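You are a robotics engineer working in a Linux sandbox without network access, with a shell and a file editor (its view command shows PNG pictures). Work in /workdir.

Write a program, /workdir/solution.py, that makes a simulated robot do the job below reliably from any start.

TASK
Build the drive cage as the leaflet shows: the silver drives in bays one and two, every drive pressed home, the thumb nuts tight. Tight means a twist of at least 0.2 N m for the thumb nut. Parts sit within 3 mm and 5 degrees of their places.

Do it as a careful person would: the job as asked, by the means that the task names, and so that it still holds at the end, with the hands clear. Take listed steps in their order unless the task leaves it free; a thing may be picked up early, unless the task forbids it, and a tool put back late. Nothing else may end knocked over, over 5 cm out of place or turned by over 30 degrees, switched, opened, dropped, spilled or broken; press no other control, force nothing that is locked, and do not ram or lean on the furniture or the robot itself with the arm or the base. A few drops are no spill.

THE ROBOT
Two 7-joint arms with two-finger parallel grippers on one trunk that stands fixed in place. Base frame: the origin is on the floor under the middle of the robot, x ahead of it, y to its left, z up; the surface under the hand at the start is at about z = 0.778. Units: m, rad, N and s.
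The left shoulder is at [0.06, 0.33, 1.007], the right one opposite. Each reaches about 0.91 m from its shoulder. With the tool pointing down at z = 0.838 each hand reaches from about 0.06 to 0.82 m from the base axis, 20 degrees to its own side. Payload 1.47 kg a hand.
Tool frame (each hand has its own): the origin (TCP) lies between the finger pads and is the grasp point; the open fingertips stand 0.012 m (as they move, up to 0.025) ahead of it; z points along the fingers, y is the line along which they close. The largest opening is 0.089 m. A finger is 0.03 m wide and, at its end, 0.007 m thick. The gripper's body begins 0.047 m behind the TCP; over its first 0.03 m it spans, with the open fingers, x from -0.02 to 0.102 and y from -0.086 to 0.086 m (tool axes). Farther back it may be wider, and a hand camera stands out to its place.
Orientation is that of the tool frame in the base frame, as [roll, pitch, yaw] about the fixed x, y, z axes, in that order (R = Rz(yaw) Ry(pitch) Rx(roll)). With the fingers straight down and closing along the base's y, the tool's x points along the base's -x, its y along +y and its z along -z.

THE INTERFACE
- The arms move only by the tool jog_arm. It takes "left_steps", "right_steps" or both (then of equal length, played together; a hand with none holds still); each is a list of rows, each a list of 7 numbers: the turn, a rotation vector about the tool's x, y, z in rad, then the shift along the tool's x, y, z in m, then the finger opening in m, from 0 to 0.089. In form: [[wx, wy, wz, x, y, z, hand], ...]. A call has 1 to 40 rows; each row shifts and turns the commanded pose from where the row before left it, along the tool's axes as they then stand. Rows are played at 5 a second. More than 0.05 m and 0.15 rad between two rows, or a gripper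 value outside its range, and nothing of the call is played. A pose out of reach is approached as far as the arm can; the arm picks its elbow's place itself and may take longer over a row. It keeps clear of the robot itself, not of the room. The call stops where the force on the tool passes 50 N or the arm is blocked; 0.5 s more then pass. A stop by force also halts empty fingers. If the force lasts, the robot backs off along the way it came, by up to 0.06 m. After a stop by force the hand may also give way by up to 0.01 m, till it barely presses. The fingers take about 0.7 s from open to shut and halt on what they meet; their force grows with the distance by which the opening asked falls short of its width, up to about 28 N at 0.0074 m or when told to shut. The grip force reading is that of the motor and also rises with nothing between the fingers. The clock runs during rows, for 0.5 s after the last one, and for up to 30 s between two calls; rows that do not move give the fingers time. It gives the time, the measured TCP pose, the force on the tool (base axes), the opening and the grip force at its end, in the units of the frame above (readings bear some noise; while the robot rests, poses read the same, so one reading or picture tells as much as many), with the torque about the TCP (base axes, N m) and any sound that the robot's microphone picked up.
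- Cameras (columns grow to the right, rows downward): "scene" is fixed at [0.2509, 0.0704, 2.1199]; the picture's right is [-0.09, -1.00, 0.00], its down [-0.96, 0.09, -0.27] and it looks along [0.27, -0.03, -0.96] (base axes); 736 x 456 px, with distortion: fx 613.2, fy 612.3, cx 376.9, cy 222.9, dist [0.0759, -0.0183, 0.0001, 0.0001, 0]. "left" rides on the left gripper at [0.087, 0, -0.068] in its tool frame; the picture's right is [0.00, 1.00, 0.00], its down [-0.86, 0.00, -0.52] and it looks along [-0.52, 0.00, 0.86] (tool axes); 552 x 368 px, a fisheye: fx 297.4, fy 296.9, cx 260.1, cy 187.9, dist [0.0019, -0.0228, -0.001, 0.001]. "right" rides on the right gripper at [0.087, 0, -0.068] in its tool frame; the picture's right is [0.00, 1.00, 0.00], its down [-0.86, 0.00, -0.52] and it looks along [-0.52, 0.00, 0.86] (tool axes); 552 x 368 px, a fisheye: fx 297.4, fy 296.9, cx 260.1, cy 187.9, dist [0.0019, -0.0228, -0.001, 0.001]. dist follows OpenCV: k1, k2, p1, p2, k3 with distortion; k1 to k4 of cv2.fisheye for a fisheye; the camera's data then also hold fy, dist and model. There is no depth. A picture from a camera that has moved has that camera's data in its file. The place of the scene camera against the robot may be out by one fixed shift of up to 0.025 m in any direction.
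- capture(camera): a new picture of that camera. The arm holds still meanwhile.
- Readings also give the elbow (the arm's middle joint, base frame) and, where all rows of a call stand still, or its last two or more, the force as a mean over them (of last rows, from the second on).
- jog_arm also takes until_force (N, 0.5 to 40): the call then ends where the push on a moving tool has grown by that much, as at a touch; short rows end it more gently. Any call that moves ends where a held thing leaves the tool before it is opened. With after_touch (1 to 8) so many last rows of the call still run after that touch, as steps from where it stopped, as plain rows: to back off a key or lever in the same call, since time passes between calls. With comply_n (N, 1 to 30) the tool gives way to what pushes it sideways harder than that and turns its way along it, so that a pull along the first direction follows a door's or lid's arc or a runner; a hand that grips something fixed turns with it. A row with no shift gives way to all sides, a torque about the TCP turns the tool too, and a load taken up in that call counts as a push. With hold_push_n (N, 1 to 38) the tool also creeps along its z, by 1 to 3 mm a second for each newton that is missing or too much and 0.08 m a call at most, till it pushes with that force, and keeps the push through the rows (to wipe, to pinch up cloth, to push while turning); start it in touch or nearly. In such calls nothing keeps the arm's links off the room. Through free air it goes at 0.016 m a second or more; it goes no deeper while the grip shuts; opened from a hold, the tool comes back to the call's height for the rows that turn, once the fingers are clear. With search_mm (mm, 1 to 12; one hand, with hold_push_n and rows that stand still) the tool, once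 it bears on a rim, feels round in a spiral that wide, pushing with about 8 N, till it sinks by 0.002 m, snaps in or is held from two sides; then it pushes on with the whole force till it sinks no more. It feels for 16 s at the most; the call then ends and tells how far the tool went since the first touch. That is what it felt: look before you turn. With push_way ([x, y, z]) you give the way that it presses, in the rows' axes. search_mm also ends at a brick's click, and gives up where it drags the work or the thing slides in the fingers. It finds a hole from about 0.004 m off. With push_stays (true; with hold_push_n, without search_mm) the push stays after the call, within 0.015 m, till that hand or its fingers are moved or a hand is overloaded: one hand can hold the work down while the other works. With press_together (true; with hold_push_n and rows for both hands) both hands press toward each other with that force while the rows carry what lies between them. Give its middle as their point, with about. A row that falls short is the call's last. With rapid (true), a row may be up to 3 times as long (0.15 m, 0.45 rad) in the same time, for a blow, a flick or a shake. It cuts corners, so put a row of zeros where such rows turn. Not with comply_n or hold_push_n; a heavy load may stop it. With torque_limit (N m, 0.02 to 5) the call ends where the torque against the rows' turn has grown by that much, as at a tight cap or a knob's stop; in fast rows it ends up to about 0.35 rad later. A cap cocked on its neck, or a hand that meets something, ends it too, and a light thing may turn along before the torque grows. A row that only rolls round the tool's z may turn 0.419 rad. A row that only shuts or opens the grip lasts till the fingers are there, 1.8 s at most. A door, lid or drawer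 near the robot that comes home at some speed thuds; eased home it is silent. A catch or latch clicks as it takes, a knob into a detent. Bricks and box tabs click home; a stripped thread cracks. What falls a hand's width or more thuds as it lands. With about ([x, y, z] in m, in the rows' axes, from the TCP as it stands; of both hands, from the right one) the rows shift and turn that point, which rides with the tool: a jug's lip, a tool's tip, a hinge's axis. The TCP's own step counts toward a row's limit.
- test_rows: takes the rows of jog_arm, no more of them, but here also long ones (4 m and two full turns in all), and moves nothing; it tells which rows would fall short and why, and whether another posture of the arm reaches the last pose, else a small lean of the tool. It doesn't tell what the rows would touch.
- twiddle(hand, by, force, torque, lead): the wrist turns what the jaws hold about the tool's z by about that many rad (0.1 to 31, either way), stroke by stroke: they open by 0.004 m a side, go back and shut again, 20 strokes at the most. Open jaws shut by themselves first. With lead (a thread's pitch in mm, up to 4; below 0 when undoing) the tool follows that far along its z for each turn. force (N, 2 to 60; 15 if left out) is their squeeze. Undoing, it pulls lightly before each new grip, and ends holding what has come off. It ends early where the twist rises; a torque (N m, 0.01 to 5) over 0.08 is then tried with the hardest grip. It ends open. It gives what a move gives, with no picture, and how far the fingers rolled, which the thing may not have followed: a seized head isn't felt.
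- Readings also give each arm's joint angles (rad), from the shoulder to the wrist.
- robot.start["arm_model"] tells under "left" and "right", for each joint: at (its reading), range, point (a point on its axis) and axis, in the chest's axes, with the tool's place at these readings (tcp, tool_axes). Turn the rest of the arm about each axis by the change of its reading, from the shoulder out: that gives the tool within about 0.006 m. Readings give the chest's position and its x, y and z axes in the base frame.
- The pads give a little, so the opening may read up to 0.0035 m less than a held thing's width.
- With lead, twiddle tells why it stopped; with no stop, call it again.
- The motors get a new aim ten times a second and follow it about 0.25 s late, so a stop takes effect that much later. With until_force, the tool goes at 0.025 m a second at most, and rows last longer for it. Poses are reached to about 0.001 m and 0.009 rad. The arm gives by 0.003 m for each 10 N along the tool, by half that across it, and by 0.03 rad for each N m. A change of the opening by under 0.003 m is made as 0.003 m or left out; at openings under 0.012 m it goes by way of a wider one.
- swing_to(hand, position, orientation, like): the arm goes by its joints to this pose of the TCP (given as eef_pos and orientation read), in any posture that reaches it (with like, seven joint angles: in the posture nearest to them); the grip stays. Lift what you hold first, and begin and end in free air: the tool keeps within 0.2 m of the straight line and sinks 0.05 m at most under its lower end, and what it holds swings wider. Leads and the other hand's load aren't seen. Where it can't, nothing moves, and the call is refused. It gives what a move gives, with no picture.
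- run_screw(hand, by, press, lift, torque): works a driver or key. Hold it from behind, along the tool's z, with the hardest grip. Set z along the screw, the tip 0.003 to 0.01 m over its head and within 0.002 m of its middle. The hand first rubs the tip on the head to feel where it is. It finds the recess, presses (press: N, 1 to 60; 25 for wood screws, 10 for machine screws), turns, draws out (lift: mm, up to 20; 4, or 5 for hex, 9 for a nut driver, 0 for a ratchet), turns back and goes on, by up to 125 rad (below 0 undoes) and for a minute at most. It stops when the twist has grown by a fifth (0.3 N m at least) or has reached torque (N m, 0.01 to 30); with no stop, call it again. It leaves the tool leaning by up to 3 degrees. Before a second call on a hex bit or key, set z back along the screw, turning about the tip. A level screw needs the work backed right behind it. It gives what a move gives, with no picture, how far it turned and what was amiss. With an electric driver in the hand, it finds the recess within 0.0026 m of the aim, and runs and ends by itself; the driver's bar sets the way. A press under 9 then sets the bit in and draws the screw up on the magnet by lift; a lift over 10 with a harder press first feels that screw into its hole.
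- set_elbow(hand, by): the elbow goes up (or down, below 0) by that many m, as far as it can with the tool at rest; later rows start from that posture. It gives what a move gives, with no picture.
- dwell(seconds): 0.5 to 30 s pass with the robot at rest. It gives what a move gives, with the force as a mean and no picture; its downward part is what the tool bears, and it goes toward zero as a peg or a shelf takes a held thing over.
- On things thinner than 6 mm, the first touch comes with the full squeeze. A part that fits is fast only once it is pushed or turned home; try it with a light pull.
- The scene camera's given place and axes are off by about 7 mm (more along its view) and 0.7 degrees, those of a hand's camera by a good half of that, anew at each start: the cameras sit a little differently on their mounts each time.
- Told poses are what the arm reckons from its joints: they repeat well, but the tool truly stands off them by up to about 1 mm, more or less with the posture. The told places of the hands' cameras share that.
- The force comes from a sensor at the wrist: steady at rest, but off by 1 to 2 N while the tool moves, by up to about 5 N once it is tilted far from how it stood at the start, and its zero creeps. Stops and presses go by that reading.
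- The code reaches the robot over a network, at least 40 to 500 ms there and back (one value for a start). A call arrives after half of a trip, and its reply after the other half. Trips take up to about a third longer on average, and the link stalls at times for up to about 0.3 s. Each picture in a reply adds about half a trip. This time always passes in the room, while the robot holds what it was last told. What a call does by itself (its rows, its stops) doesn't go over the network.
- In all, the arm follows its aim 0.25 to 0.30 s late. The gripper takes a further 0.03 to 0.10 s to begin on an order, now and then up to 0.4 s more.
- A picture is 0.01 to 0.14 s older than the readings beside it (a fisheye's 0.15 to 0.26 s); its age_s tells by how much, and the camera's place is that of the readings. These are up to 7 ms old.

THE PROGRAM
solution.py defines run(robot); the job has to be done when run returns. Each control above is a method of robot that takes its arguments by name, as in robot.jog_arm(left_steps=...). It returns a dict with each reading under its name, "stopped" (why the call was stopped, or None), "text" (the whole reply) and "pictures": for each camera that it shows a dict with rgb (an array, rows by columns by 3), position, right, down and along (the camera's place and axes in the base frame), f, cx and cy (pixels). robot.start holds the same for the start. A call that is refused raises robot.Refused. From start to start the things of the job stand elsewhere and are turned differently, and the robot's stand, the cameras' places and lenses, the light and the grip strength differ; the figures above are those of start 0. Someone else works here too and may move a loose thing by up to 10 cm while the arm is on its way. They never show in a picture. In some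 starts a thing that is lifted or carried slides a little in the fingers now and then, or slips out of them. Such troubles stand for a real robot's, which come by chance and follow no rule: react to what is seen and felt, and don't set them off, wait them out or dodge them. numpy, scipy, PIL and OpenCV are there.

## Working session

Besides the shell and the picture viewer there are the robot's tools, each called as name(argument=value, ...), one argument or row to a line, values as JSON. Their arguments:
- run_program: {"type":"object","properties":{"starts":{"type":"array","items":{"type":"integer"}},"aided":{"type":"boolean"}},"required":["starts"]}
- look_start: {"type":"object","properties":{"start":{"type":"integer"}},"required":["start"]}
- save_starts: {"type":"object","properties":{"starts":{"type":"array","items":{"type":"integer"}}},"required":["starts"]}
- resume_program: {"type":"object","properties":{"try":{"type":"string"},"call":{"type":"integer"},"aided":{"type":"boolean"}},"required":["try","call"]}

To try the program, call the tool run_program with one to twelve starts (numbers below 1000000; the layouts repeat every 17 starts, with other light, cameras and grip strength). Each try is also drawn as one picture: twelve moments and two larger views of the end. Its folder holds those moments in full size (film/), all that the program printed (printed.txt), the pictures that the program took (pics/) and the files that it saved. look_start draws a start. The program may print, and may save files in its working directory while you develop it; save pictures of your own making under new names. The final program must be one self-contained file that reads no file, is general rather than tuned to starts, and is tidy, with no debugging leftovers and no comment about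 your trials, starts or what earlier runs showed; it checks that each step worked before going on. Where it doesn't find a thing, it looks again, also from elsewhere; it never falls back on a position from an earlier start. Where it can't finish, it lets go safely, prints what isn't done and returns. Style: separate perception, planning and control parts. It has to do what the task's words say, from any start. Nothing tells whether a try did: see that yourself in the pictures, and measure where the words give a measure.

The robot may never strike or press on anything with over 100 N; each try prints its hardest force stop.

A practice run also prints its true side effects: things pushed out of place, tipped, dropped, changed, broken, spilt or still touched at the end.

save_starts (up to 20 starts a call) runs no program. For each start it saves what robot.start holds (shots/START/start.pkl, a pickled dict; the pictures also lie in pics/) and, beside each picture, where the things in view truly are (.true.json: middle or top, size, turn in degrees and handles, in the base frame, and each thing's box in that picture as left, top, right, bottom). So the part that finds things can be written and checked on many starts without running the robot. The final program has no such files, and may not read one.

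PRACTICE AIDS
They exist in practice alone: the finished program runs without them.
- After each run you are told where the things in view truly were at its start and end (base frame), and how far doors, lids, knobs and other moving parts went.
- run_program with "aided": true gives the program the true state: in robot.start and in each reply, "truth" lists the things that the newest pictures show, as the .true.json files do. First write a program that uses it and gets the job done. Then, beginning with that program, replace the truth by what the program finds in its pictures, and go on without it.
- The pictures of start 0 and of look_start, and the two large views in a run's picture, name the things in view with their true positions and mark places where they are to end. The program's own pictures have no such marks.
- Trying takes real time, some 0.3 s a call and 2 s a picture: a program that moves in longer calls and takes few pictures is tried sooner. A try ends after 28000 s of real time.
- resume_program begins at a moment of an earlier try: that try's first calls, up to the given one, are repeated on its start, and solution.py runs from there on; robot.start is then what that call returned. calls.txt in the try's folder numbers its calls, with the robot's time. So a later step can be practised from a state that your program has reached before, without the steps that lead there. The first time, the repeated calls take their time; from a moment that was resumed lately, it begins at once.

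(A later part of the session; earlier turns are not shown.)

```bash
cd /workdir; cat src/20_perception.py
```

```text
# ----------------------------------------------------------------------------
# Perception: fitting the models' edges to pictures of the hand cameras
# ----------------------------------------------------------------------------

FIXED = np.zeros(6)
FLAT = np.array([10, 10, 0, 0, 0, 0.2])
FREE = np.array([10, 10, 10, 0.2, 0.2, 0.2])
ARM_ERROR = np.array([0.3, 0.3, 0.3, 0.001, 0.001, 0.001])
MOUNT_ERROR = np.array([4, 4, 4, 0.008, 0.008, 0.008])


class Thing:
    """A shape at a pose: in the base frame, or in the tool frame of the hand that holds it."""

    def __init__(self, name, shape, pose, holder=None):
        self.name, self.shape, self.pose, self.holder = name, shape, pose, holder

    def at(self, pose):
        return Thing(self.name, self.shape, pose, self.holder)

    def hull(self):
        return self.shape.hull.moved(self.pose)

    def pose_in(self, view):
        return self.pose if self.holder is None else view.tools[self.holder] @ self.pose


def picture_pose(picture):
    axes = np.array([picture["right"], picture["down"], picture["along"]]).T
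    position = np.array(picture["position"]) * 1000 - TABLE_HEIGHT * Z
    return make_pose(Rotation.from_matrix(axes).as_matrix(), position)


class Camera:
    """A fisheye camera on a hand. Its pose is the mount in the tool frame: as told, till it is calibrated."""

    def __init__(self, side, picture, tool):
        self.side = side
        self.focal = np.array([picture["f"], picture["fy"]])
        self.centre = np.array([picture["cx"], picture["cy"]])
        self.distortion = np.r_[1, picture["dist"]][::-1]
        self.size = np.array(picture["rgb"].shape[1::-1])
        self.pose = inverse(tool) @ picture_pose(picture)
        pixels = np.stack(np.meshgrid(*(np.arange(n) for n in self.size)), -1)
        offsets = (pixels - self.centre) / self.focal
        angles = np.linspace(0, 1.3, 200)
        angle = np.interp(np.linalg.norm(offsets, axis=2), self.bent(angles), angles)[..., None]
        rays = np.concatenate([unit(offsets) * np.sin(angle), np.cos(angle)], axis=2)
        self.coarse_rays = rays[2::4, 2::4]
        self.pixel_axes = [unit(np.gradient(rays, axis=axis)).astype(np.float32) for axis in (1, 0)]

    def bent(self, angle):
        return angle * np.polyval(self.distortion, angle * angle)

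    def project(self, points):
        radius = np.hypot(points[..., 0], points[..., 1]) + 1e-9
        scale = self.bent(np.minimum(np.arctan2(radius, points[..., 2]), 1.3)) / radius
        return points[..., :2] * scale[..., None] * self.focal + self.centre

    def shows(self, pixels, border=4):
        column, row = np.moveaxis(pixels, -1, 0)
        width, height = self.size - 1 - border
        inside = (column >= border) & (row >= border) & (column <= width) & (row <= height)
        return inside & ((column - self.centre[0]) ** 2 + (row - self.centre[1]) ** 2 < self.focal[0] ** 2)


def sample(image, pixels):
    rows = np.asarray(pixels, np.float32).reshape(len(pixels), -1, 2)
    values = cv2.remap(image, rows, None, cv2.INTER_LINEAR, borderMode=cv2.BORDER_REPLICATE)
    return values.reshape(np.shape(pixels)[:-1] + image.shape[2:])


def pairs_of(first, second):
    """The six distinct products of a symmetric form in two vectors."""
    i, j = [0, 1, 2, 0, 0, 1], [0, 1, 2, 1, 2, 2]
    return first[..., i] * second[..., j]


class View:
    """A picture with where the hands were. Its pose is that of the hand that took it."""

    def __init__(self, camera, picture, tools, hands):
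        self.camera, self.hands = camera, hands
        self.pose, self.other_tools = tools[camera.side], dict(tools)
        self.image = cv2.GaussianBlur((picture["rgb"].astype(np.float32) / 255) ** 0.75, (0, 0), 0.7)
        across, down = (cv2.Sobel(self.image, -1, dx, 1 - dx) / 8 for dx in (1, 0))
        self.tensor = np.stack([(across * across).sum(2), (across * down).sum(2), (down * down).sum(2)], 2)
        self.noise = 6 * np.median(self.tensor[..., 0] + self.tensor[..., 2]) + 2e-5

    @property
    def tools(self):
        return {**self.other_tools, self.camera.side: self.pose}

    @property
    def eye(self):
        return self.pose @ self.camera.pose

    def project(self, points):
        return self.camera.project(apply(inverse(self.eye), points))

    def screens(self, things):
        """The boxes that may hide something in this view."""
        return sum((thing.shape.boxes.moved(thing.pose_in(self)) for thing in things), self.hands).grown(1.0)

    def visible(self, thing, screens):
        pose, eye = thing.pose_in(self), self.eye[:3, 3]
        points, _, seen = thing.shape.outline(pose, eye)
        seen &= self.camera.shows(self.project(points))
        if not len(thing.shape.boxes.poses):
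            return seen
        screens = screens + thing.shape.boxes.moved(pose).grown(-0.3)
        seen[seen] = ~screens.hide(eye, points[seen] + 0.8 * unit(eye - points[seen]))
        return seen

    def clear_of_hands(self):
        rays = self.camera.coarse_rays
        hidden = self.hands.grown(2.0).hide(self.eye[:3, 3], apply(self.eye, 400 * rays))
        mask = (~hidden).reshape(rays.shape[:2]).astype(np.uint8)
        return cv2.resize(mask, tuple(self.camera.size.tolist()), interpolation=cv2.INTER_NEAREST) > 0

    def unexplained(self, known):
        """The pixels that lie on no edge of a known thing."""
        mask = np.ones(self.image.shape[:2], np.uint8)
        for _, thing, seen in sightings([self], known, ()):
            points, tangents, _ = thing.shape.outline(thing.pose_in(self), self.eye[:3, 3])
            ends = points[seen, None] + np.array([[-3], [3]]) * tangents[seen, None]
            cv2.polylines(mask, self.project(ends).round().astype(np.int32), False, 0, 3)
        return mask

    def edge_field(self, blur, known=()):
        """Per pixel, a quadratic form that tells how well a direction in space fits the edge there."""
        xx, xy, yy = np.moveaxis(self.tensor, 2, 0)
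        share = self.unexplained(known) / (cv2.dilate(xx + yy, np.ones((5, 5))) + self.noise)
        gain = np.hypot(1, blur / 0.8)
        cosine, sine = (gain * cv2.GaussianBlur(part * share, (0, 0), blur)[..., None] for part in (xx - yy, 2 * xy))
        limit = np.maximum(1, np.hypot(cosine, sine))
        right, down = (axes @ self.eye[:3, :3].T.astype(np.float32) for axes in self.camera.pixel_axes)
        form = (cosine * (pairs_of(down, down) - pairs_of(right, right))
                - sine * (pairs_of(right, down) + pairs_of(down, right)))
        return (form / limit * np.float32([1, 1, 1, 2, 2, 2])).astype(np.float32)

    def match(self, points, tangents, reach):
        """Looks for the edge nearest to each sample, within so many pixels.

        Gives its offset in pixels, its strength from 0 to 1, and how the sample's own
        offset grows with a shift in space.
        """
        sideways = unit(np.cross(points - self.eye[:3, 3], tangents))
        pixel, ahead, beside = self.project(points + 0.1 * np.array([0 * points, tangents, sideways]))
        along = unit(ahead - pixel)
        normal = along[:, ::-1] * [1, -1]
        steps = np.arange(-np.ceil(2 * reach) - 1, np.ceil(2 * reach) + 2) / 2
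        profile = pixel[:, None] + steps[:, None] * normal[:, None]
        tensor = sum(sample(self.tensor, profile + k * along[:, None]) for k in (-1.2, 0, 1.2)) / 3
        nx, ny = normal.T[..., None]
        energy = tensor[..., 0] * nx * nx + 2 * tensor[..., 1] * nx * ny + tensor[..., 2] * ny * ny
        clean = np.maximum(energy - 2 * (tensor[..., 0] + tensor[..., 2] - energy), 0)[:, 1:-1]
        size = np.sqrt(np.maximum(energy, 0))
        before, middle, after = size[:, :-2], size[:, 1:-1], size[:, 2:]
        strength = clean / (clean + self.noise) * ((middle >= before) & (middle > after))
        merit = strength * middle ** 0.3 * np.exp(-(steps[1:-1] / reach) ** 2)
        best = np.arange(len(points)), merit.argmax(1)
        fraction = (after - before)[best] / np.maximum(2 * (2 * middle - before - after)[best], 1e-9)
        offset = steps[1:-1][best[1]] + np.clip(fraction, -0.5, 0.5) / 2
        return offset, strength[best], sideways * ((beside - pixel) * normal).sum(1, keepdims=True) / 0.1


def sightings(views, things, others):
    """For each view and thing, the edge samples that nothing hides."""
    found = []
    for view, thing in itertools.product(views, things):
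        seen = view.visible(thing, view.screens(t for t in (*things, *others) if t is not thing))
        if seen.any():
            found.append((view, thing, seen))
    return found


def measure(view, thing, seen, reach):
    points, tangents, _ = thing.shape.outline(thing.pose_in(view), view.eye[:3, 3])
    return (points[seen], *view.match(points[seen], tangents[seen], reach))


def refine(views, freedoms, others=(), reaches=(5, 4, 3, 2, 2)):
    """Moves things, and views and cameras too if listed, till the edges agree with the pictures.

    freedoms gives for each how far it may be from its present pose, along and about its own axes.
    """
    things = [item for item in freedoms if isinstance(item, Thing)]
    columns = {item: 6 * index + np.arange(6) for index, item in enumerate(freedoms)}
    starts = {item: item.pose for item in freedoms}
    stiffness = 1 / np.maximum(np.concatenate(list(freedoms.values())), 1e-6) ** 2
    for index, reach in enumerate(reaches):
        if index % 3 == 0:
            seen_samples = sightings(views, things, others)
        matrix = np.diag(stiffness)
        vector = stiffness * np.concatenate([difference(item.pose, starts[item]) for item in freedoms])
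        for view, thing, seen in seen_samples:
            points, offset, strength, gradient = measure(view, thing, seen, reach)
            frames = [(thing, thing.pose_in(view), 1), (view.camera, view.eye, -1)]
            if thing.holder != view.camera.side:
                frames.append((view, view.pose, -1))
            frames = [frame for frame in frames if frame[0] in columns]
            slopes = []
            for _, pose, sign in frames:
                local = sign * gradient @ pose[:3, :3]
                slopes += [local, np.cross(apply(inverse(pose), points), local)]
            slopes = np.hstack(slopes)
            weights = strength / (1 + (offset / (0.3 * reach)) ** 2)
            used = np.concatenate([columns[frame[0]] for frame in frames])
            matrix[np.ix_(used, used)] += slopes.T * weights @ slopes
            vector[used] += slopes.T @ (weights * offset)
        change = np.linalg.solve(matrix, vector)
        for item in freedoms:
            item.pose = item.pose @ nudge(change[columns[item]])


def edge_scores(views, thing, others):
    """How well the pictures bear out each of a thing's visible edge samples, from 0 to 1."""
    scores = [np.zeros(0)]
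    for view, _, seen in sightings(views, [thing], others):
        _, offset, strength, _ = measure(view, thing, seen, 2)
        scores.append(strength * np.exp(-(offset / 1.2) ** 2))
    return np.concatenate(scores)


def support(views, thing, others=(), doubt=3):
    """The share of a thing's visible edges that the pictures bear out, with so many more counted as not seen."""
    scores = edge_scores(views, thing, others)
    #D thing.count=len(scores)
    return scores.sum() / (len(scores) + doubt)


class EdgeGrid:
    """The edges that several views agree on, gathered in cells over a part of the table."""

    def __init__(self, views, low, high, step=3.0, known=()):
        self.views, self.step, self.layers = views, step, {}
        self.cells = np.stack(np.meshgrid(*(np.arange(a, b, step) for a, b in zip(low, high)), indexing="ij"), -1)
        self.fields = []
        for view in views:
            pixels_per_mm = view.camera.focal[0] / np.clip(1.15 * view.eye[2, 3], 150, 400)
            self.fields.append((view.edge_field(0.55 * step * pixels_per_mm, known), view.clear_of_hands()))

    def layer(self, index):
        if index not in self.layers:
            points = np.insert(self.cells.reshape(-1, 2), 2, index * self.step, axis=1)
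            total, count = np.zeros((len(points), 6), np.float32), np.zeros((len(points), 1), np.float32)
            for view, (field, clear) in zip(self.views, self.fields):
                pixels = view.project(points)
                shown = np.flatnonzero(view.camera.shows(pixels))
                columns, rows = pixels[shown].round().astype(int).T
                free = clear[rows, columns]
                total[shown[free]] += field[rows[free], columns[free]]
                count[shown[free]] += 1
            self.layers[index] = np.ascontiguousarray((total / (count + 0.5)).T)
        return self.layers[index]

    def scores(self, shape, pose):
        """How well the shape fits in each cell, with the pose's rotation and height."""
        seen = 0
        for way in itertools.product((-150, 150), (-150, 150), (300,)):
            points, tangents, facing = shape.outline(pose, pose[:3, 3] + way)
            seen = seen + facing / 4
        used = np.flatnonzero(seen * (points[:, 2] > -1.5))
        used = used[np.linspace(0, len(used) - 1, min(len(used), 130)).astype(int)]
        cells = (points[used] / self.step).round().astype(int)
        forms = (pairs_of(tangents[used], tangents[used]) * seen[used, None]).astype(np.float32)
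        size, border = self.cells.shape[:2], np.abs(cells[:, :2]).max()
        total = np.zeros(np.add(size, 2 * border), np.float32)
        for (i, j, k), form in zip(cells, forms):
            total[border - i:border - i + size[0], border - j:border - j + size[1]] += (form @ self.layer(k)).reshape(size)
        return total[border:border + size[0], border:border + size[1]] / seen[used].sum()

    def candidates(self, shape, poses, peaks):
        """Places for the poses, the best fitting first and no two of them alike."""
        ranked, given = [], []
        for pose in poses:
            scores = self.scores(shape, pose)
            for _ in range(peaks):
                i, j = np.unravel_index(scores.argmax(), scores.shape)
                ranked.append((scores[i, j], shift(*self.cells[i, j]) @ pose))
                scores[max(i - 3, 0):i + 4, max(j - 3, 0):j + 4] = -1
        for _, pose in sorted(ranked, key=lambda entry: -entry[0]):
            if not any((np.array(apart(pose, other)) < (8, 13)).all() for other in given):
                given.append(pose)
                yield pose


def best_fit(views, thing, poses, others, freedom=FLAT, doubt=3):
    """Refines the thing from each of the poses, and gives the best supported result with its support."""
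    results = []
    for pose in poses:
        trial = thing.at(pose)
        refine(views, {trial: freedom}, others, (6, 4, 3, 2))
        if thing.holder or trial.hull().corners()[..., 2].min() > -4:
            results.append((trial.pose, support(views, trial, others, doubt)))
    return max(results, key=lambda result: result[1], default=(thing.pose, 0.0))


def calibrate_on_fingers(views, opening):
    """Finds roughly where a camera sits on its hand, from the open fingers in its pictures."""
    camera = views[0].camera
    fingers = Thing("fingers", finger_shape(opening), np.eye(4), camera.side)
    points, tangents, _ = fingers.shape.outline(np.eye(4), camera.pose[:3, 3])
    shifts = np.array(list(itertools.product(np.arange(-18, 18.1, 1.5), repeat=3)))
    pixels = camera.project(apply(inverse(camera.pose), points - shifts[:, None]))
    columns, rows = np.moveaxis(np.clip(pixels.round(), 0, camera.size - 1).astype(int), 2, 0)
    scores = 0
    for view in views:
        turned = tangents @ view.pose[:3, :3].T
        scores = scores + (view.edge_field(2.0)[rows, columns] * pairs_of(turned, turned)).sum((1, 2))
    camera.pose = shift(*shifts[np.argmax(scores)]) @ camera.pose
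    refine(views, {fingers: FIXED, camera: MOUNT_ERROR * [1, 1, 1, 0.1, 0.1, 0.1]})
    return fingers
```

```bash
cd /workdir; cat src/30_finding.py
```

```text
# ----------------------------------------------------------------------------
# Perception: finding the things on the table
# ----------------------------------------------------------------------------

TABLE_AREA = (200, -640), (920, 560)


def besides(things, *left_out):
    return [thing for thing in things if thing not in left_out]


def face_values(views, thing, points, normal, others, image_of):
    """What the pictures hold at some points of a thing's face, wherever they are seen squarely."""
    values = []
    for view in views:
        pose, eye = thing.pose_in(view), view.eye[:3, 3]
        spots = apply(pose, points)
        pixels = view.project(spots)
        seen = view.camera.shows(pixels) & (unit(eye - spots) @ pose[:3, :3] @ normal > 0.6)
        seen &= ~view.screens(others).hide(eye, spots)
        values.extend(sample(image_of(view), pixels)[seen])
    return np.array(values)


def brightness(views, drive, others):
    """How light a drive's top is, beside its label."""
    points = [(x, y, 100) for x in (-2, 2) for y in (12, 18, 24)]
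    values = face_values(views, drive, points, Z, others, lambda view: view.image / np.median(view.image))
    return np.median(values) if len(values) else 0.0


def lettering(views, floor, others):
    """How much print there is where the floor has its bay numbers, over that between them."""
    amounts = []
    for offset in (0, 10):
        points = [(x + offset + dx, y, 4.8) for x in BAYS for dx in (-1.5, 0, 1.5) for y in (-54, -52.5, -51)]
        values = face_values(views, floor, points, Z, others, lambda view: view.tensor[..., 0] + view.tensor[..., 2])
        amounts.append(np.sqrt(values).mean() if len(values) else 1.0)
    return amounts[0] / amounts[1]


def evidence(views, thing, others):
    """How much speaks for a thing lying this way round: edges and markings that show count for it, the rest against."""
    if thing.name == "floor":
        return lettering(views, thing, others)
    marked = thing.shape.joined(MARKINGS.get(thing.shape, Shape()), np.eye(4))
    return (edge_scores(views, Thing(thing.name, marked, thing.pose), others) - 0.28).sum()


def right_way_round(views, thing, ways, others, freedom, expected=None):
    """Of poses with the same outline, the one that is borne out best; one like the expected has the benefit of doubt."""
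    def merit(pose):
        amount = evidence(views, thing.at(pose), others)
        #D log('   way',thing.name,fmt(pose),'%.1f'%amount)
        return amount + (0.3 * abs(amount) if expected is not None and apart(pose, expected)[1] < 40 else 0)

    fits = [best_fit(views, thing, [way], others, freedom) for way in ways]
    return max((pose for pose, score in fits if score > 0), key=merit, default=ways[0])


def filled_rack(name):
    size, part, slots = RACKS[name]
    shape = rack_shape(*size)
    for slot in slots:
        shape = shape.joined(KINDS[part].shape, slot)
    return shape


def hull_of(things):
    return sum((thing.hull() for thing in things if thing.holder is None), Boxes())


def free_places(grid, shape, poses, others, peaks, count):
    """The best fitting places where the shape stands in one of these ways and no other thing does."""
    taken = hull_of(others)
    free = (pose for pose in grid.candidates(shape, poses, peaks) if shape.boxes.moved(pose).gap(taken) > -5)
    return list(itertools.islice(free, count))


class Survey:
    """Finds everything on the table in pictures from many sides, and calibrates the cameras on it."""

    LARGE = [*RACKS, "floor", "cover"]
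    ALL = [*LARGE, "backplane", "leaflet"] + 4 * ["nut"]

    def __init__(self, views, opening):
        self.views, self.things = views, []
        cameras = {view.camera for view in views}
        self.fingers = [calibrate_on_fingers([view for view in views if view.camera is camera], opening) for camera in cameras]
        self.search(self.LARGE, 0.28)
        refine(views, {**{thing: FLAT for thing in self.things}, **{fingers: FIXED for fingers in self.fingers},
                       **{camera: MOUNT_ERROR for camera in cameras}, **{view: ARM_ERROR for view in views}},
               reaches=(5, 4, 3, 2, 2, 2))
        self.things = [thing for thing in self.things if support(views, thing, besides(self.things, thing)) > 0.4]
        self.search(self.ALL, 0.38)

    def missing(self, names=ALL):
        return list((Counter(names) - Counter(thing.name for thing in self.things)).elements())

    def search(self, names, needed):
        grid = EdgeGrid(self.views, *TABLE_AREA, known=self.things)
        for name in self.missing(names):
            if name in RACKS:
                shape, poses = filled_rack(name), spins(5, 180)
            elif name == "leaflet":
                shape, poses = leaflet_shape(), [turn(Z, yaw) for yaw in range(-130, -49, 2)]
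            else:
                shape = KINDS[name].shape
                poses = {"nut": spins(360), "backplane": [shift(z=10) @ spin for spin in spins(5)]}.get(name, spins(4, 180))
            thing = Thing(name, shape, np.eye(4))
            places = free_places(grid, shape, poses, self.things, 30 if name == "nut" else 2, 5)
            thing.pose, score = best_fit(self.views, thing, places, self.things)
            #D log('survey',name,fmt(thing.pose),'%.2f'%score)
            if score > needed:
                self.things.append(thing)

    def itemised(self):
        """The things one by one, each the right way round, with the drives told apart."""
        things = []
        for thing in self.things:
            if thing.name in RACKS:
                size, name, slots = RACKS[thing.name]
                things += [Thing(name, KINDS[name].shape, thing.pose @ slot) for slot in slots]
                thing = Thing(thing.name, rack_shape(*size), thing.pose)
            elif thing.name == "backplane":
                things.append(Thing("stand", stand_shape(), at_height(thing.pose, 0)))
            things.append(thing)
        for thing in things:
            if thing.name in ("floor", "backplane", "wall", "black drive"):
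                ways = [thing.pose, thing.pose @ HALF_TURN]
                thing.pose = right_way_round(self.views, thing, ways, besides(things, thing), FLAT)
        drives = [thing for thing in things if thing.name == "black drive"]
        #D log('drives',[round(brightness(self.views, drive, besides(things, drive)),2) for drive in drives])
        for drive in sorted(drives, key=lambda drive: brightness(self.views, drive, besides(things, drive)))[3:]:
            drive.name = "silver drive"
        return things


def stances(shape, tilts, heights, step):
    """Poses in which a shape rests on a face or leans on an edge, but for a half turn about its own upright."""
    corners, rotations = shape.hull.corners().reshape(-1, 3), []
    for tilt, flip in itertools.product(tilts, (np.eye(4), turn(X, 180))):
        for rotation in (turn(X, tilt) @ flip, turn(Y, tilt) @ flip, turn(X, 90) @ turn(Z, tilt) @ flip):
            if not any(np.allclose(rotation[2], other[2], atol=1e-3) for other in rotations):
                rotations.append(rotation)
    return [raised(spin @ rotation, height - apply(rotation, corners)[:, 2].min())
            for rotation in rotations for spin in spins(step, 180) for height in heights]


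def turned_in_place(shape, pose, angles):
    """The poses that turns about each axis through the shape's middle make of a pose."""
    middle = shift(*shape.middle())
    return [pose @ middle @ turn(axis, angle) @ inverse(middle) for axis in (X, Y, Z) for angle in angles]


def in_own_axes(freedom, pose):
    return (freedom.reshape(2, 3) @ np.abs(pose[:3, :3])).ravel()


def levelled(shape, pose):
    """The nearest pose in which the shape has a face square on the table."""
    axis = pose[:3, np.abs(pose[2, :3]).argmax()]
    middle = shift(*apply(pose, shape.middle()))
    tipping = turn(unit(np.cross(axis, Z) * np.sign(axis[2])), np.degrees(np.arccos(min(abs(axis[2]), 1))))
    pose = middle @ tipping @ inverse(middle) @ pose
    return raised(pose, -shape.hull.moved(pose).corners()[..., 2].min())


class Scene:
    """What is known to stand on the table. The cage is its floor joined with the parts fitted so far."""

    HELD = np.array([4, 0.3, 5, 0.0007, 0.08, 0.004])
    OFFERED = np.array([3, 2, 3, 0.03, 0.06, 0.03])
    SETTLED = np.array([2, 2, 0.5, 0.002, 0.002, 0.02])
    OTHER_ARM = np.array([1, 1, 1, 0.002, 0.002, 0.002])

    def __init__(self, things):
        self.things, self.fitted = things, []
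        self.cage = self.named("floor")[0]
        self.origins = {thing: thing.pose for thing in things}

    def named(self, name):
        return [thing for thing in self.things if thing.name == name]

    def others(self, *things):
        return besides(self.things, *things)

    def absorb(self, part, seat):
        self.things.remove(part)
        self.fitted.append((part.name, seat))
        self.cage.shape = self.cage.shape.joined(part.shape, seat)
        self.cage.pose = shift(*self.cage.pose[:2, 3]) @ turn(Z, yaw_of(self.cage.pose))

    def confirm(self, views, thing):
        """Brings a thing's pose up to date, or raises Lost if it is not about where it was."""
        freedom = in_own_axes(self.OFFERED if thing.holder else self.SETTLED, thing.pose)
        doubt = 25 if thing is self.cage else 3
        pose, score = best_fit(views, thing, [thing.pose], self.others(thing), freedom, doubt)
        if thing is self.cage and score < 0.4:
            offsets = itertools.product(range(-12, 13, 6), range(-12, 13, 6), (-4, 0, 4))
            poses = [thing.pose @ shift(x, y) @ turn(Z, yaw) for x, y, yaw in offsets]
            pose, score = best_fit(views, thing, poses, self.others(thing), freedom, doubt)
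        #D log('  confirm',thing.name,'%.2f'%score,difference(thing.pose,pose)*[1,1,1,57,57,57])
        if score < 0.3:
            raise Lost(thing, "is not where it was")
        thing.pose = pose

    def likely_poses(self, thing):
        """Where a lost thing may have stayed or gone back to: its last pose, and the vacant places of its sort."""
        origins = [pose for other, pose in self.origins.items() if other.shape is thing.shape or other is thing]
        taken = [other.pose for other in self.others(thing)]
        return [thing.pose] + [pose for pose in origins if all(apart(pose, other)[0] > 10 for other in taken)]

    def searches(self, thing):
        """Sets of poses to try for a lost thing, the plainest ways to stand first."""
        if thing is self.cage:
            yield [turn(Z, yaw_of(thing.pose) + yaw) for yaw in range(-88, 91, 4)]
            return
        hull = hull_of(self.others(thing))
        tops = hull.corners()[hull.distances(np.r_[thing.pose[:2, 3], 60])[:, 0] < 120, :, 2].max(1)
        tops = np.unique((tops[tops < 125] / 4).round()) * 4
        if thing.name == "nut":
            yield NUT_STANCES
            yield [raised(pose, top) for pose in NUT_STANCES for top in tops]
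            return
        yield stances(thing.shape, (0, 90), [0], 5)
        yield stances(thing.shape, np.arange(0, 180, 7.5), [0], 7.5)
        yield stances(thing.shape, (0, 90), range(4, 130, 4), 7.5)
        yield stances(thing.shape, range(0, 180, 10), tops, 10)

    def locate(self, views, thing, seat, area):
        """Moves a thing to where it fits best within an area, however it stands, lies or leans. Tells how well."""
        others, small = self.others(thing), thing.name == "nut"
        if not views:
            return 0.0
        if thing is self.cage:
            others = [other for other in others if hull_of([other]).gap(thing.hull()) > 0]
        else:
            with contextlib.suppress(Lost):
                self.confirm(views, self.cage)
        grid, taken = EdgeGrid(views, *area, 2.5 if small else 4.0, known=others), hull_of(others)
        doubt = len(views) * len(thing.shape.samples) / 30

        def fit(poses, freedom=FLAT if thing is self.cage else FREE):
            pose, score = best_fit(views, thing, poses, others, freedom, doubt)
            hull = thing.shape.hull.moved(pose)
            return pose, score if min(hull.corners()[..., 2].min(), hull.gap(taken)) < 6 else 0.0

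        def polish(pose, score):
            while score > 0.12 and thing is not self.cage:
                better, better_score = fit(turned_in_place(thing.shape, pose, (-12, -5, 5, 12, 180)))
                if better_score < score + 0.005:
                    break
                pose, score = better, better_score
            return pose, score

        found = [polish(*fit(self.likely_poses(thing) + ([] if seat is None else self.heights_in(thing, seat))))]
        #D log('  hint',thing.name,fmt(found[0][0]),'%.2f'%found[0][1])
        for poses in self.searches(thing):
            if max(score for _, score in found) > 0.5:
                break
            found.append(polish(*fit(free_places(grid, thing.shape, poses, others, 2, 25 if small else 10))))
            #D log('  search',len(poses),fmt(found[-1][0]),'%.2f'%found[-1][1])
        pose, score = max(found, key=lambda result: result[1])
        if score < 0.2:
            return score
        if thing is self.cage:
            ways = [pose] if self.fitted else [pose, pose @ HALF_TURN]
            thing.pose = right_way_round(views, thing, ways, others, FLAT)
            return score
        if not small:
            ways = [pose, *turned_in_place(thing.shape, pose, [180])]
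            pose = right_way_round(views, thing, ways, others, FREE, thing.pose)
        level = levelled(thing.shape, pose)
        level, level_score = fit([level], in_own_axes(FLAT, level))
        stands_free = thing.shape.hull.moved(level).gap(taken) > 2 and apart(level, pose)[0] < 4
        thing.pose = level if level_score > fit([pose])[1] - (0.1 if stands_free else 0.03) else pose
        return score

    def measure_held(self, views, part):
        """Finds how a held part sits in the fingers and lies to the cage, from its own and the other hand's view."""
        freedom = in_own_axes(self.HELD, part.pose)
        stage = {self.cage: self.SETTLED, **{view: self.OTHER_ARM for view in views[1:]}}
        #D before=part.pose,self.cage.pose,views[-1].pose
        self.confirm(views, self.cage)
        refine(views, stage, self.others(self.cage), (4, 3, 3))
        slides = [shift(z=slide) @ part.pose for slide in (0, 4, -4, 8, 12, 16)]
        pose, score = best_fit(views, part, slides, self.others(part), freedom)
        if score < 0.42:
            slews = [shift(x) @ turn(Y, angle) @ slide for slide in slides for x in (0, -6, 6) for angle in (0, -8, 8, -16, 16)]
            pose, score = best_fit(views, part, slews, self.others(part), freedom)
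        if score < 0.25:
            raise Trouble(f"the {part.name} is not made out in the hand")
        part.pose = pose
        refine(views, {part: freedom, **stage}, self.others(part, self.cage), (2, 2, 2))
        #D log('  held',np.array([support(views, thing, self.others(thing)) for thing in (part, self.cage)]),*[difference(a,b)*[1,1,1,57,57,57] for a,b in zip(before,(part.pose,self.cage.pose,views[-1].pose))])

    def heights_in(self, part, seat):
        """The poses that a part passes in its guides, from its seat upward."""
        return [self.cage.pose @ raised(seat, height) for height in np.arange(0, KINDS[part.name].engaged - seat[2, 3] + 3, 5)]

    def is_in_guides(self, part, seat):
        kind = KINDS[part.name]
        relative = inverse(self.cage.pose @ seat) @ part.pose
        turned = min(apart(relative, symmetry)[1] for symmetry in kind.symmetries)
        return (part.holder is None and np.hypot(*relative[:2, 3]) < 3 and seat[2, 3] + relative[2, 3] < kind.engaged + 1
                and (tilt_of(relative) < 8 if part.name == "nut" else turned < 4))

    def find_in_guides(self, views, part, seat):
        """Finds how high a released part stands, or raises Lost if it is not in its guides."""
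        self.confirm(views, self.cage)
        freedom = np.array([1, 1, 3, 0.01, 0.01, 0.01])
        pose, score = best_fit(views, part, self.heights_in(part, seat), self.others(part), freedom)
        #D log('  seat','%.2f'%score,difference(self.cage.pose @ seat, pose)*[1,1,1,57,57,57])
        if score < 0.3 or not self.is_in_guides(part.at(pose), seat):
            raise Lost(part, "is not in its guides")
        part.pose = pose
```

```bash
cd /workdir; cat src/40_planning.py
```

```text
# ----------------------------------------------------------------------------
# Planning: reach, clearance and routes
# ----------------------------------------------------------------------------

class Kinematics:
    """An arm's joints, from the model that the robot gives, solved with the elbow upright."""

    MOVING = [0, 1, 3, 4, 5, 6]
    LEAN = 45

    def __init__(self, start, side):
        model = start["arm_model"][side]
        chest = np.array(start["chest position"]) * 1000 - TABLE_HEIGHT * Z
        self.zero, self.limits = np.array(model["at"]), np.array(model["range"])
        self.points, self.axes = np.array(model["point"]) * 1000 + chest, unit(np.array(model["axis"]))
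        rotation = Rotation.from_matrix(np.array(model["tool_axes"]).T).as_matrix()
        self.tool = make_pose(rotation, np.array(model["tcp"]) * 1000 + chest)

    def forward(self, joints):
        """The tool's pose, and a point and the direction of each joint's axis."""
        rotation, offset, points, axes = np.eye(3), np.zeros(3), [], []
        for point, axis, angle in zip(self.points, self.axes, joints - self.zero):
            points.append(rotation @ point + offset)
            axes.append(rotation @ axis)
            rotation = rotation @ rotation_of(axis * angle)
            offset = points[-1] - rotation @ point
        return make_pose(rotation, offset) @ self.tool, np.array(points), np.array(axes)

    def guess(self, pose):
        wrist = pose[:3, 3] - 247 * pose[:3, 2] - self.points[0]
        bend = np.interp(np.linalg.norm(wrist), (300, 550, 720), (2.7, 1.9, 0.8))
        lean = 1.6 - np.arcsin(unit(wrist)[2]) - 0.54 * bend
        joints = np.array([np.arctan2(wrist[1], wrist[0]) * np.sign(self.axes[0, 2]), lean, 0, bend, 0, 1.2, 0])
        for index, goal, moved in ((4, -pose[:3, 2], lambda tool: -tool[:3, 2]),
                                   (5, -pose[:3, 2], lambda tool: -tool[:3, 2]),
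                                   (6, pose[:3, 0], lambda tool: tool[:3, 0])):
            tool, _, axes = self.forward(joints)
            now, wanted = np.cross(axes[index], moved(tool)), np.cross(axes[index], goal)
            joints[index] += np.arctan2(np.cross(now, wanted) @ axes[index], now @ wanted)
        return joints

    def slopes(self, joints, pose):
        """How the tool moves with each joint, and how far it has to go to a pose."""
        tool, points, axes = self.forward(joints)
        error = np.r_[pose[:3, 3] - tool[:3, 3], 300 * cv2.Rodrigues(pose[:3, :3] @ tool[:3, :3].T)[0][:, 0]]
        return np.c_[np.cross(axes, tool[:3, 3] - points), 300 * axes], error

    def solve(self, pose, near=None):
        """The joints for a pose, or None where it lies out of easy reach."""
        joints = self.guess(pose) if near is None else near * [1, 1, 0, 1, 1, 1, 1]
        for _ in range(30):
            slopes, error = self.slopes(joints, pose)
            if np.linalg.norm(error) < 0.5:
                if near is None:
                    joints[[4, 6]] = (joints[[4, 6]] + np.pi) % (2 * np.pi) - np.pi
                return joints if self.ease(joints) > 0 else None
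            slopes = slopes[self.MOVING]
            step = np.linalg.solve(slopes @ slopes.T + 30 * np.eye(6), slopes @ error)
            joints[self.MOVING] += step * min(1, 0.5 / np.abs(step).max())
        return None

    def ease(self, joints):
        """How far the joints are from their limits, a straight or folded elbow and a straight wrist, in rad."""
        return min((joints - self.limits[:, 0]).min() - 0.1, (self.limits[:, 1] - joints).min() - 0.1,
                   1.9 - abs(joints[0]), joints[3] - 0.65, 2.95 - joints[3], joints[5] - 0.2, 2.6 - joints[5])

    def stray(self, joints):
        """How far the elbow leans aside or the shoulder is twisted, as a share of what routes allow for."""
        points = self.forward(joints)[1]
        lean = (points[3] - points[1]) @ unit(np.cross(Z, points[5] - points[1]))
        return max(abs(lean) / self.LEAN, abs(joints[2]))

    def upright_stretch(self, joints, route):
        """The first part of a route, till the elbow strays as the arm turns each joint as little as it can."""
        for count, pose in enumerate(route):
            for _ in range(2):
                slopes, error = self.slopes(joints, pose)
                joints = joints + np.linalg.lstsq(slopes.T, error, rcond=1e-4)[0]
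            if count > 1 and self.stray(joints) > 1:
                return route[:count]
        return route

    def links(self, joints):
        """Boxes round the upper arm, the forearm and the wrist."""
        points = self.forward(joints)[1]
        poses, halves = [], []
        for start, end, radius in ((points[1], points[3], 60), (points[3], points[5], 50), (points[5], points[6], 42)):
            along = unit(end - start)
            across = unit(np.cross(along, Z + 1e-3 * X))
            poses.append(make_pose(np.c_[along, across, np.cross(along, across)], (start + end) / 2))
            halves.append((np.linalg.norm(end - start) / 2 + 0.8 * radius, radius, radius))
        return Boxes(poses, halves)


def eased(count):
    """Fractions of a way that is begun and ended slowly."""
    steps = np.arange(1, count + 1) / count
    return steps * steps * (3 - 2 * steps)


def glide(start, end, stride=30.0):
    """Poses along the straight way from one pose to another, the first left out."""
    change, (length, angle) = difference(start, end), apart(start, end)
    return [start @ nudge(change * part) for part in eased(int(1.5 * max(length / stride, angle / 7)) + 1)]


def creep(start, end, stride, degrees=3.0):
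    """The same way in even steps."""
    change, (length, angle) = difference(start, end), apart(start, end)
    count = int(max(length / stride, angle / degrees)) + 1
    return [start @ nudge(change * step / count) for step in range(1, count + 1)]


def aim(camera, target, distance, azimuth, elevation, spin=0.0):
    """The tool pose from which the camera has the target in the middle of its picture, turned by spin."""
    eye = shift(*target) @ turn(Z, azimuth - 90) @ turn(X, elevation + 90) @ turn(Z, spin)
    return drawn_back(eye, distance) @ inverse(camera.pose)


class Space:
    """The room that one arm has, with a body on its wrist, between the obstacles."""

    def __init__(self, kinematics, body, obstacles, margin=8.0):
        self.kinematics, self.body, self.obstacles, self.margin = kinematics, body, obstacles, margin

    def gap(self, poses):
        return self.body.moved(poses).gap(self.obstacles, self.margin + 1)

    def joints(self, pose, near=None):
        """The joints for a pose, or None if the arm does not reach it or has no room there."""
        joints = self.kinematics.solve(pose, near)
        if joints is None or self.kinematics.links(joints).gap(self.obstacles, 11) < 10:
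            return None
        return joints

    def admits(self, *poses):
        """The joints at the first of some neighbouring poses, if the arm and body have room at all of them."""
        joints = self.joints(poses[0]) if self.gap(poses) >= self.margin else None
        if joints is None or any(self.joints(pose, joints) is None for pose in poses[1:]):
            return None
        return joints


class Router:
    """Finds a way between two poses: out from the first, across at some height, and in to the second.

    A load is kept low and away from other things, so that little comes of it if it falls.
    """

    SIDESTEPS = [shift()] + [shift(*spin[:3, 0] * length) for spin in spins(45) for length in (100, 170)]

    def __init__(self, space, load=None, things=None):
        self.space, self.load, self.things = space, load, things
        self.solved, self.checked = {}, {}

    def joints(self, pose):
        if pose.tobytes() not in self.solved:
            self.solved[pose.tobytes()] = self.space.kinematics.solve(pose)
        return self.solved[pose.tobytes()]

    def between(self, start, end, fractions):
        """Poses on the straight line, turning the way that the joints can."""
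        first, change = self.joints(start), self.joints(end) - self.joints(start)
        if apart(start, end)[1] < 30 and np.abs(change).max() < 2:
            return [start @ nudge(difference(start, end) * part) for part in fractions]
        ends = [self.space.kinematics.forward(first + change * part)[0] for part in (0, 1)]
        errors = [difference(tool, pose) * [0, 0, 0, 1, 1, 1] for tool, pose in zip(ends, (start, end))]
        return [make_pose(self.space.kinematics.forward(first + change * part)[0][:3, :3],
                          start[:3, 3] + (end - start)[:3, 3] * part)
                @ nudge(errors[0] + (errors[1] - errors[0]) * part) for part in fractions]

    def steps(self, start, end, stride):
        turned = np.abs(self.joints(end) - self.joints(start))
        angle = max(np.radians(apart(start, end)[1]), turned.max(), turned[[0, 4, 6]].sum())
        return max(apart(start, end)[0] / stride, angle / 0.135)

    def is_free(self, start, end):
        key = start.tobytes() + end.tobytes()
        if key not in self.checked:
            self.checked[key] = self.joints(start) is not None and self.joints(end) is not None and self.has_room(start, end)
        return self.checked[key]

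    def has_room(self, start, end):
        poses = self.between(start, end, np.linspace(0, 1, int(self.steps(start, end, 14)) + 2))
        needed = min([self.space.margin] + [gap - 0.5 for pose, gap in self.ends if pose is start or pose is end])
        if self.space.gap(poses) < needed:
            return False
        joints = self.joints(start)
        for pose in poses[3::3] + poses[-1:]:
            joints = self.space.joints(pose, joints)
            if joints is None:
                return False
        return np.abs(joints - self.joints(end)).max() < 0.5

    def cost(self, way):
        if self.load is None:
            return np.linalg.norm(np.diff([pose[:3, 3] for pose in way], axis=0), axis=1).sum() + 15 * len(way)
        points = np.array([apply(pose, self.load) for pose in way])
        lengths = np.linalg.norm(np.diff(points, axis=0), axis=1)
        along = points[:-1, None] + np.diff(points, axis=0)[:, None] * (np.arange(8)[:, None] + 0.5) / 8
        nearest = self.things.distances(along * [1, 1, 0] + 5 * Z).min(0).reshape(-1, 8)
        risks = 1 + along[..., 2] / 60 + 5 * np.clip(1 - nearest / 80, 0, 1)
        return lengths @ risks.mean(1) + 40 * len(way)

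    def ways(self, start, goal):
        highs = max(start[2, 3], goal[2, 3]) + np.array([0, 50, 90, 130, 180])
        yield [start, goal]
        for low, high in [*zip(highs, highs), *itertools.product([start[2, 3]], highs)]:
            first, last = at_height(start, low), at_height(goal, high)
            for out, back in itertools.product(self.SIDESTEPS, repeat=2):
                way = [start, first, out @ first, back @ at_height(goal, low), back @ last, last, goal]
                kept = [pose for before, pose in zip(way, way[1:-1])
                        if np.abs(pose - before).max() > 1e-6 and np.abs(pose - goal).max() > 1e-6]
                yield [start, *kept, goal]

    def plain_way(self, start, goal):
        if self.load is None and self.is_free(start, goal):
            return [start, goal]
        for way in sorted(self.ways(start, goal), key=self.cost):
            legs = list(zip(way, way[1:]))
            if all(self.is_free(*leg) for leg in [legs[0], *legs[::-1]]):
                return way
        return None

    def branch(self, tree, toward, length):
        """Adds to a tree of ways a free leg toward a pose, no longer than so many steps. Gives the new way, if any."""
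        way = min(tree, key=lambda way: self.steps(way[-1], toward, 14))
        share = length / max(self.steps(way[-1], toward, 14), length)
        pose = toward if share == 1 else self.between(way[-1], toward, [share])[0]
        if not self.is_free(way[-1], pose) or self.space.gap(pose) < self.space.margin:
            return None
        tree.append(way + [pose])
        return tree[-1]

    def winding_way(self, start, goal):
        """Grows trees of free legs from both ends, toward poses drawn by lot, till they meet."""
        lots, trees = np.random.default_rng(0), [[[start]], [[goal]]]
        for _ in range(1500):
            trees.reverse()
            near = trees[0][lots.integers(len(trees[0]))][-1]
            toward = shift(*lots.normal((-30, 0, 50), 90)) @ near @ nudge(lots.normal(0, (0, 0, 0, 0.3, 0.3, 0.8)))
            out = self.joints(toward) is not None and self.branch(trees[0], toward, 8)
            back = out and self.branch(trees[1], out[-1], 8)
            while back and back[-1] is not out[-1]:
                back = self.branch(trees[1], out[-1], 8)
            if back:
                way = out + back[-2::-1]
                return self.shortened(way if way[0] is start else way[::-1])
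        return None

    def shortened(self, way):
        if len(way) < 3:
            return way
        last = next((index for index in range(len(way) - 1, 1, -1) if self.is_free(way[0], way[index])), 1)
        return way[:1] + self.shortened(way[last:])

    def route(self, start, joints, goal, stride):
        """The poses to play, or None if no way is free."""
        self.solved[start.tobytes()] = joints
        self.ends = [(pose, self.space.gap(pose)) for pose in (start, goal)]
        if self.joints(goal) is None or self.space.joints(goal) is None or self.ends[1][1] < 0:
            return None
        way = self.plain_way(start, goal) or self.winding_way(start, goal)
        if way is None:
            return None
        poses = [start]
        for first, last in zip(way, way[1:]):
            for pose in self.between(first, last, eased(int(1.5 * self.steps(first, last, stride)) + 2)):
                poses += creep(poses[-1], pose, 43, 7.8)
        return poses[1:]
```

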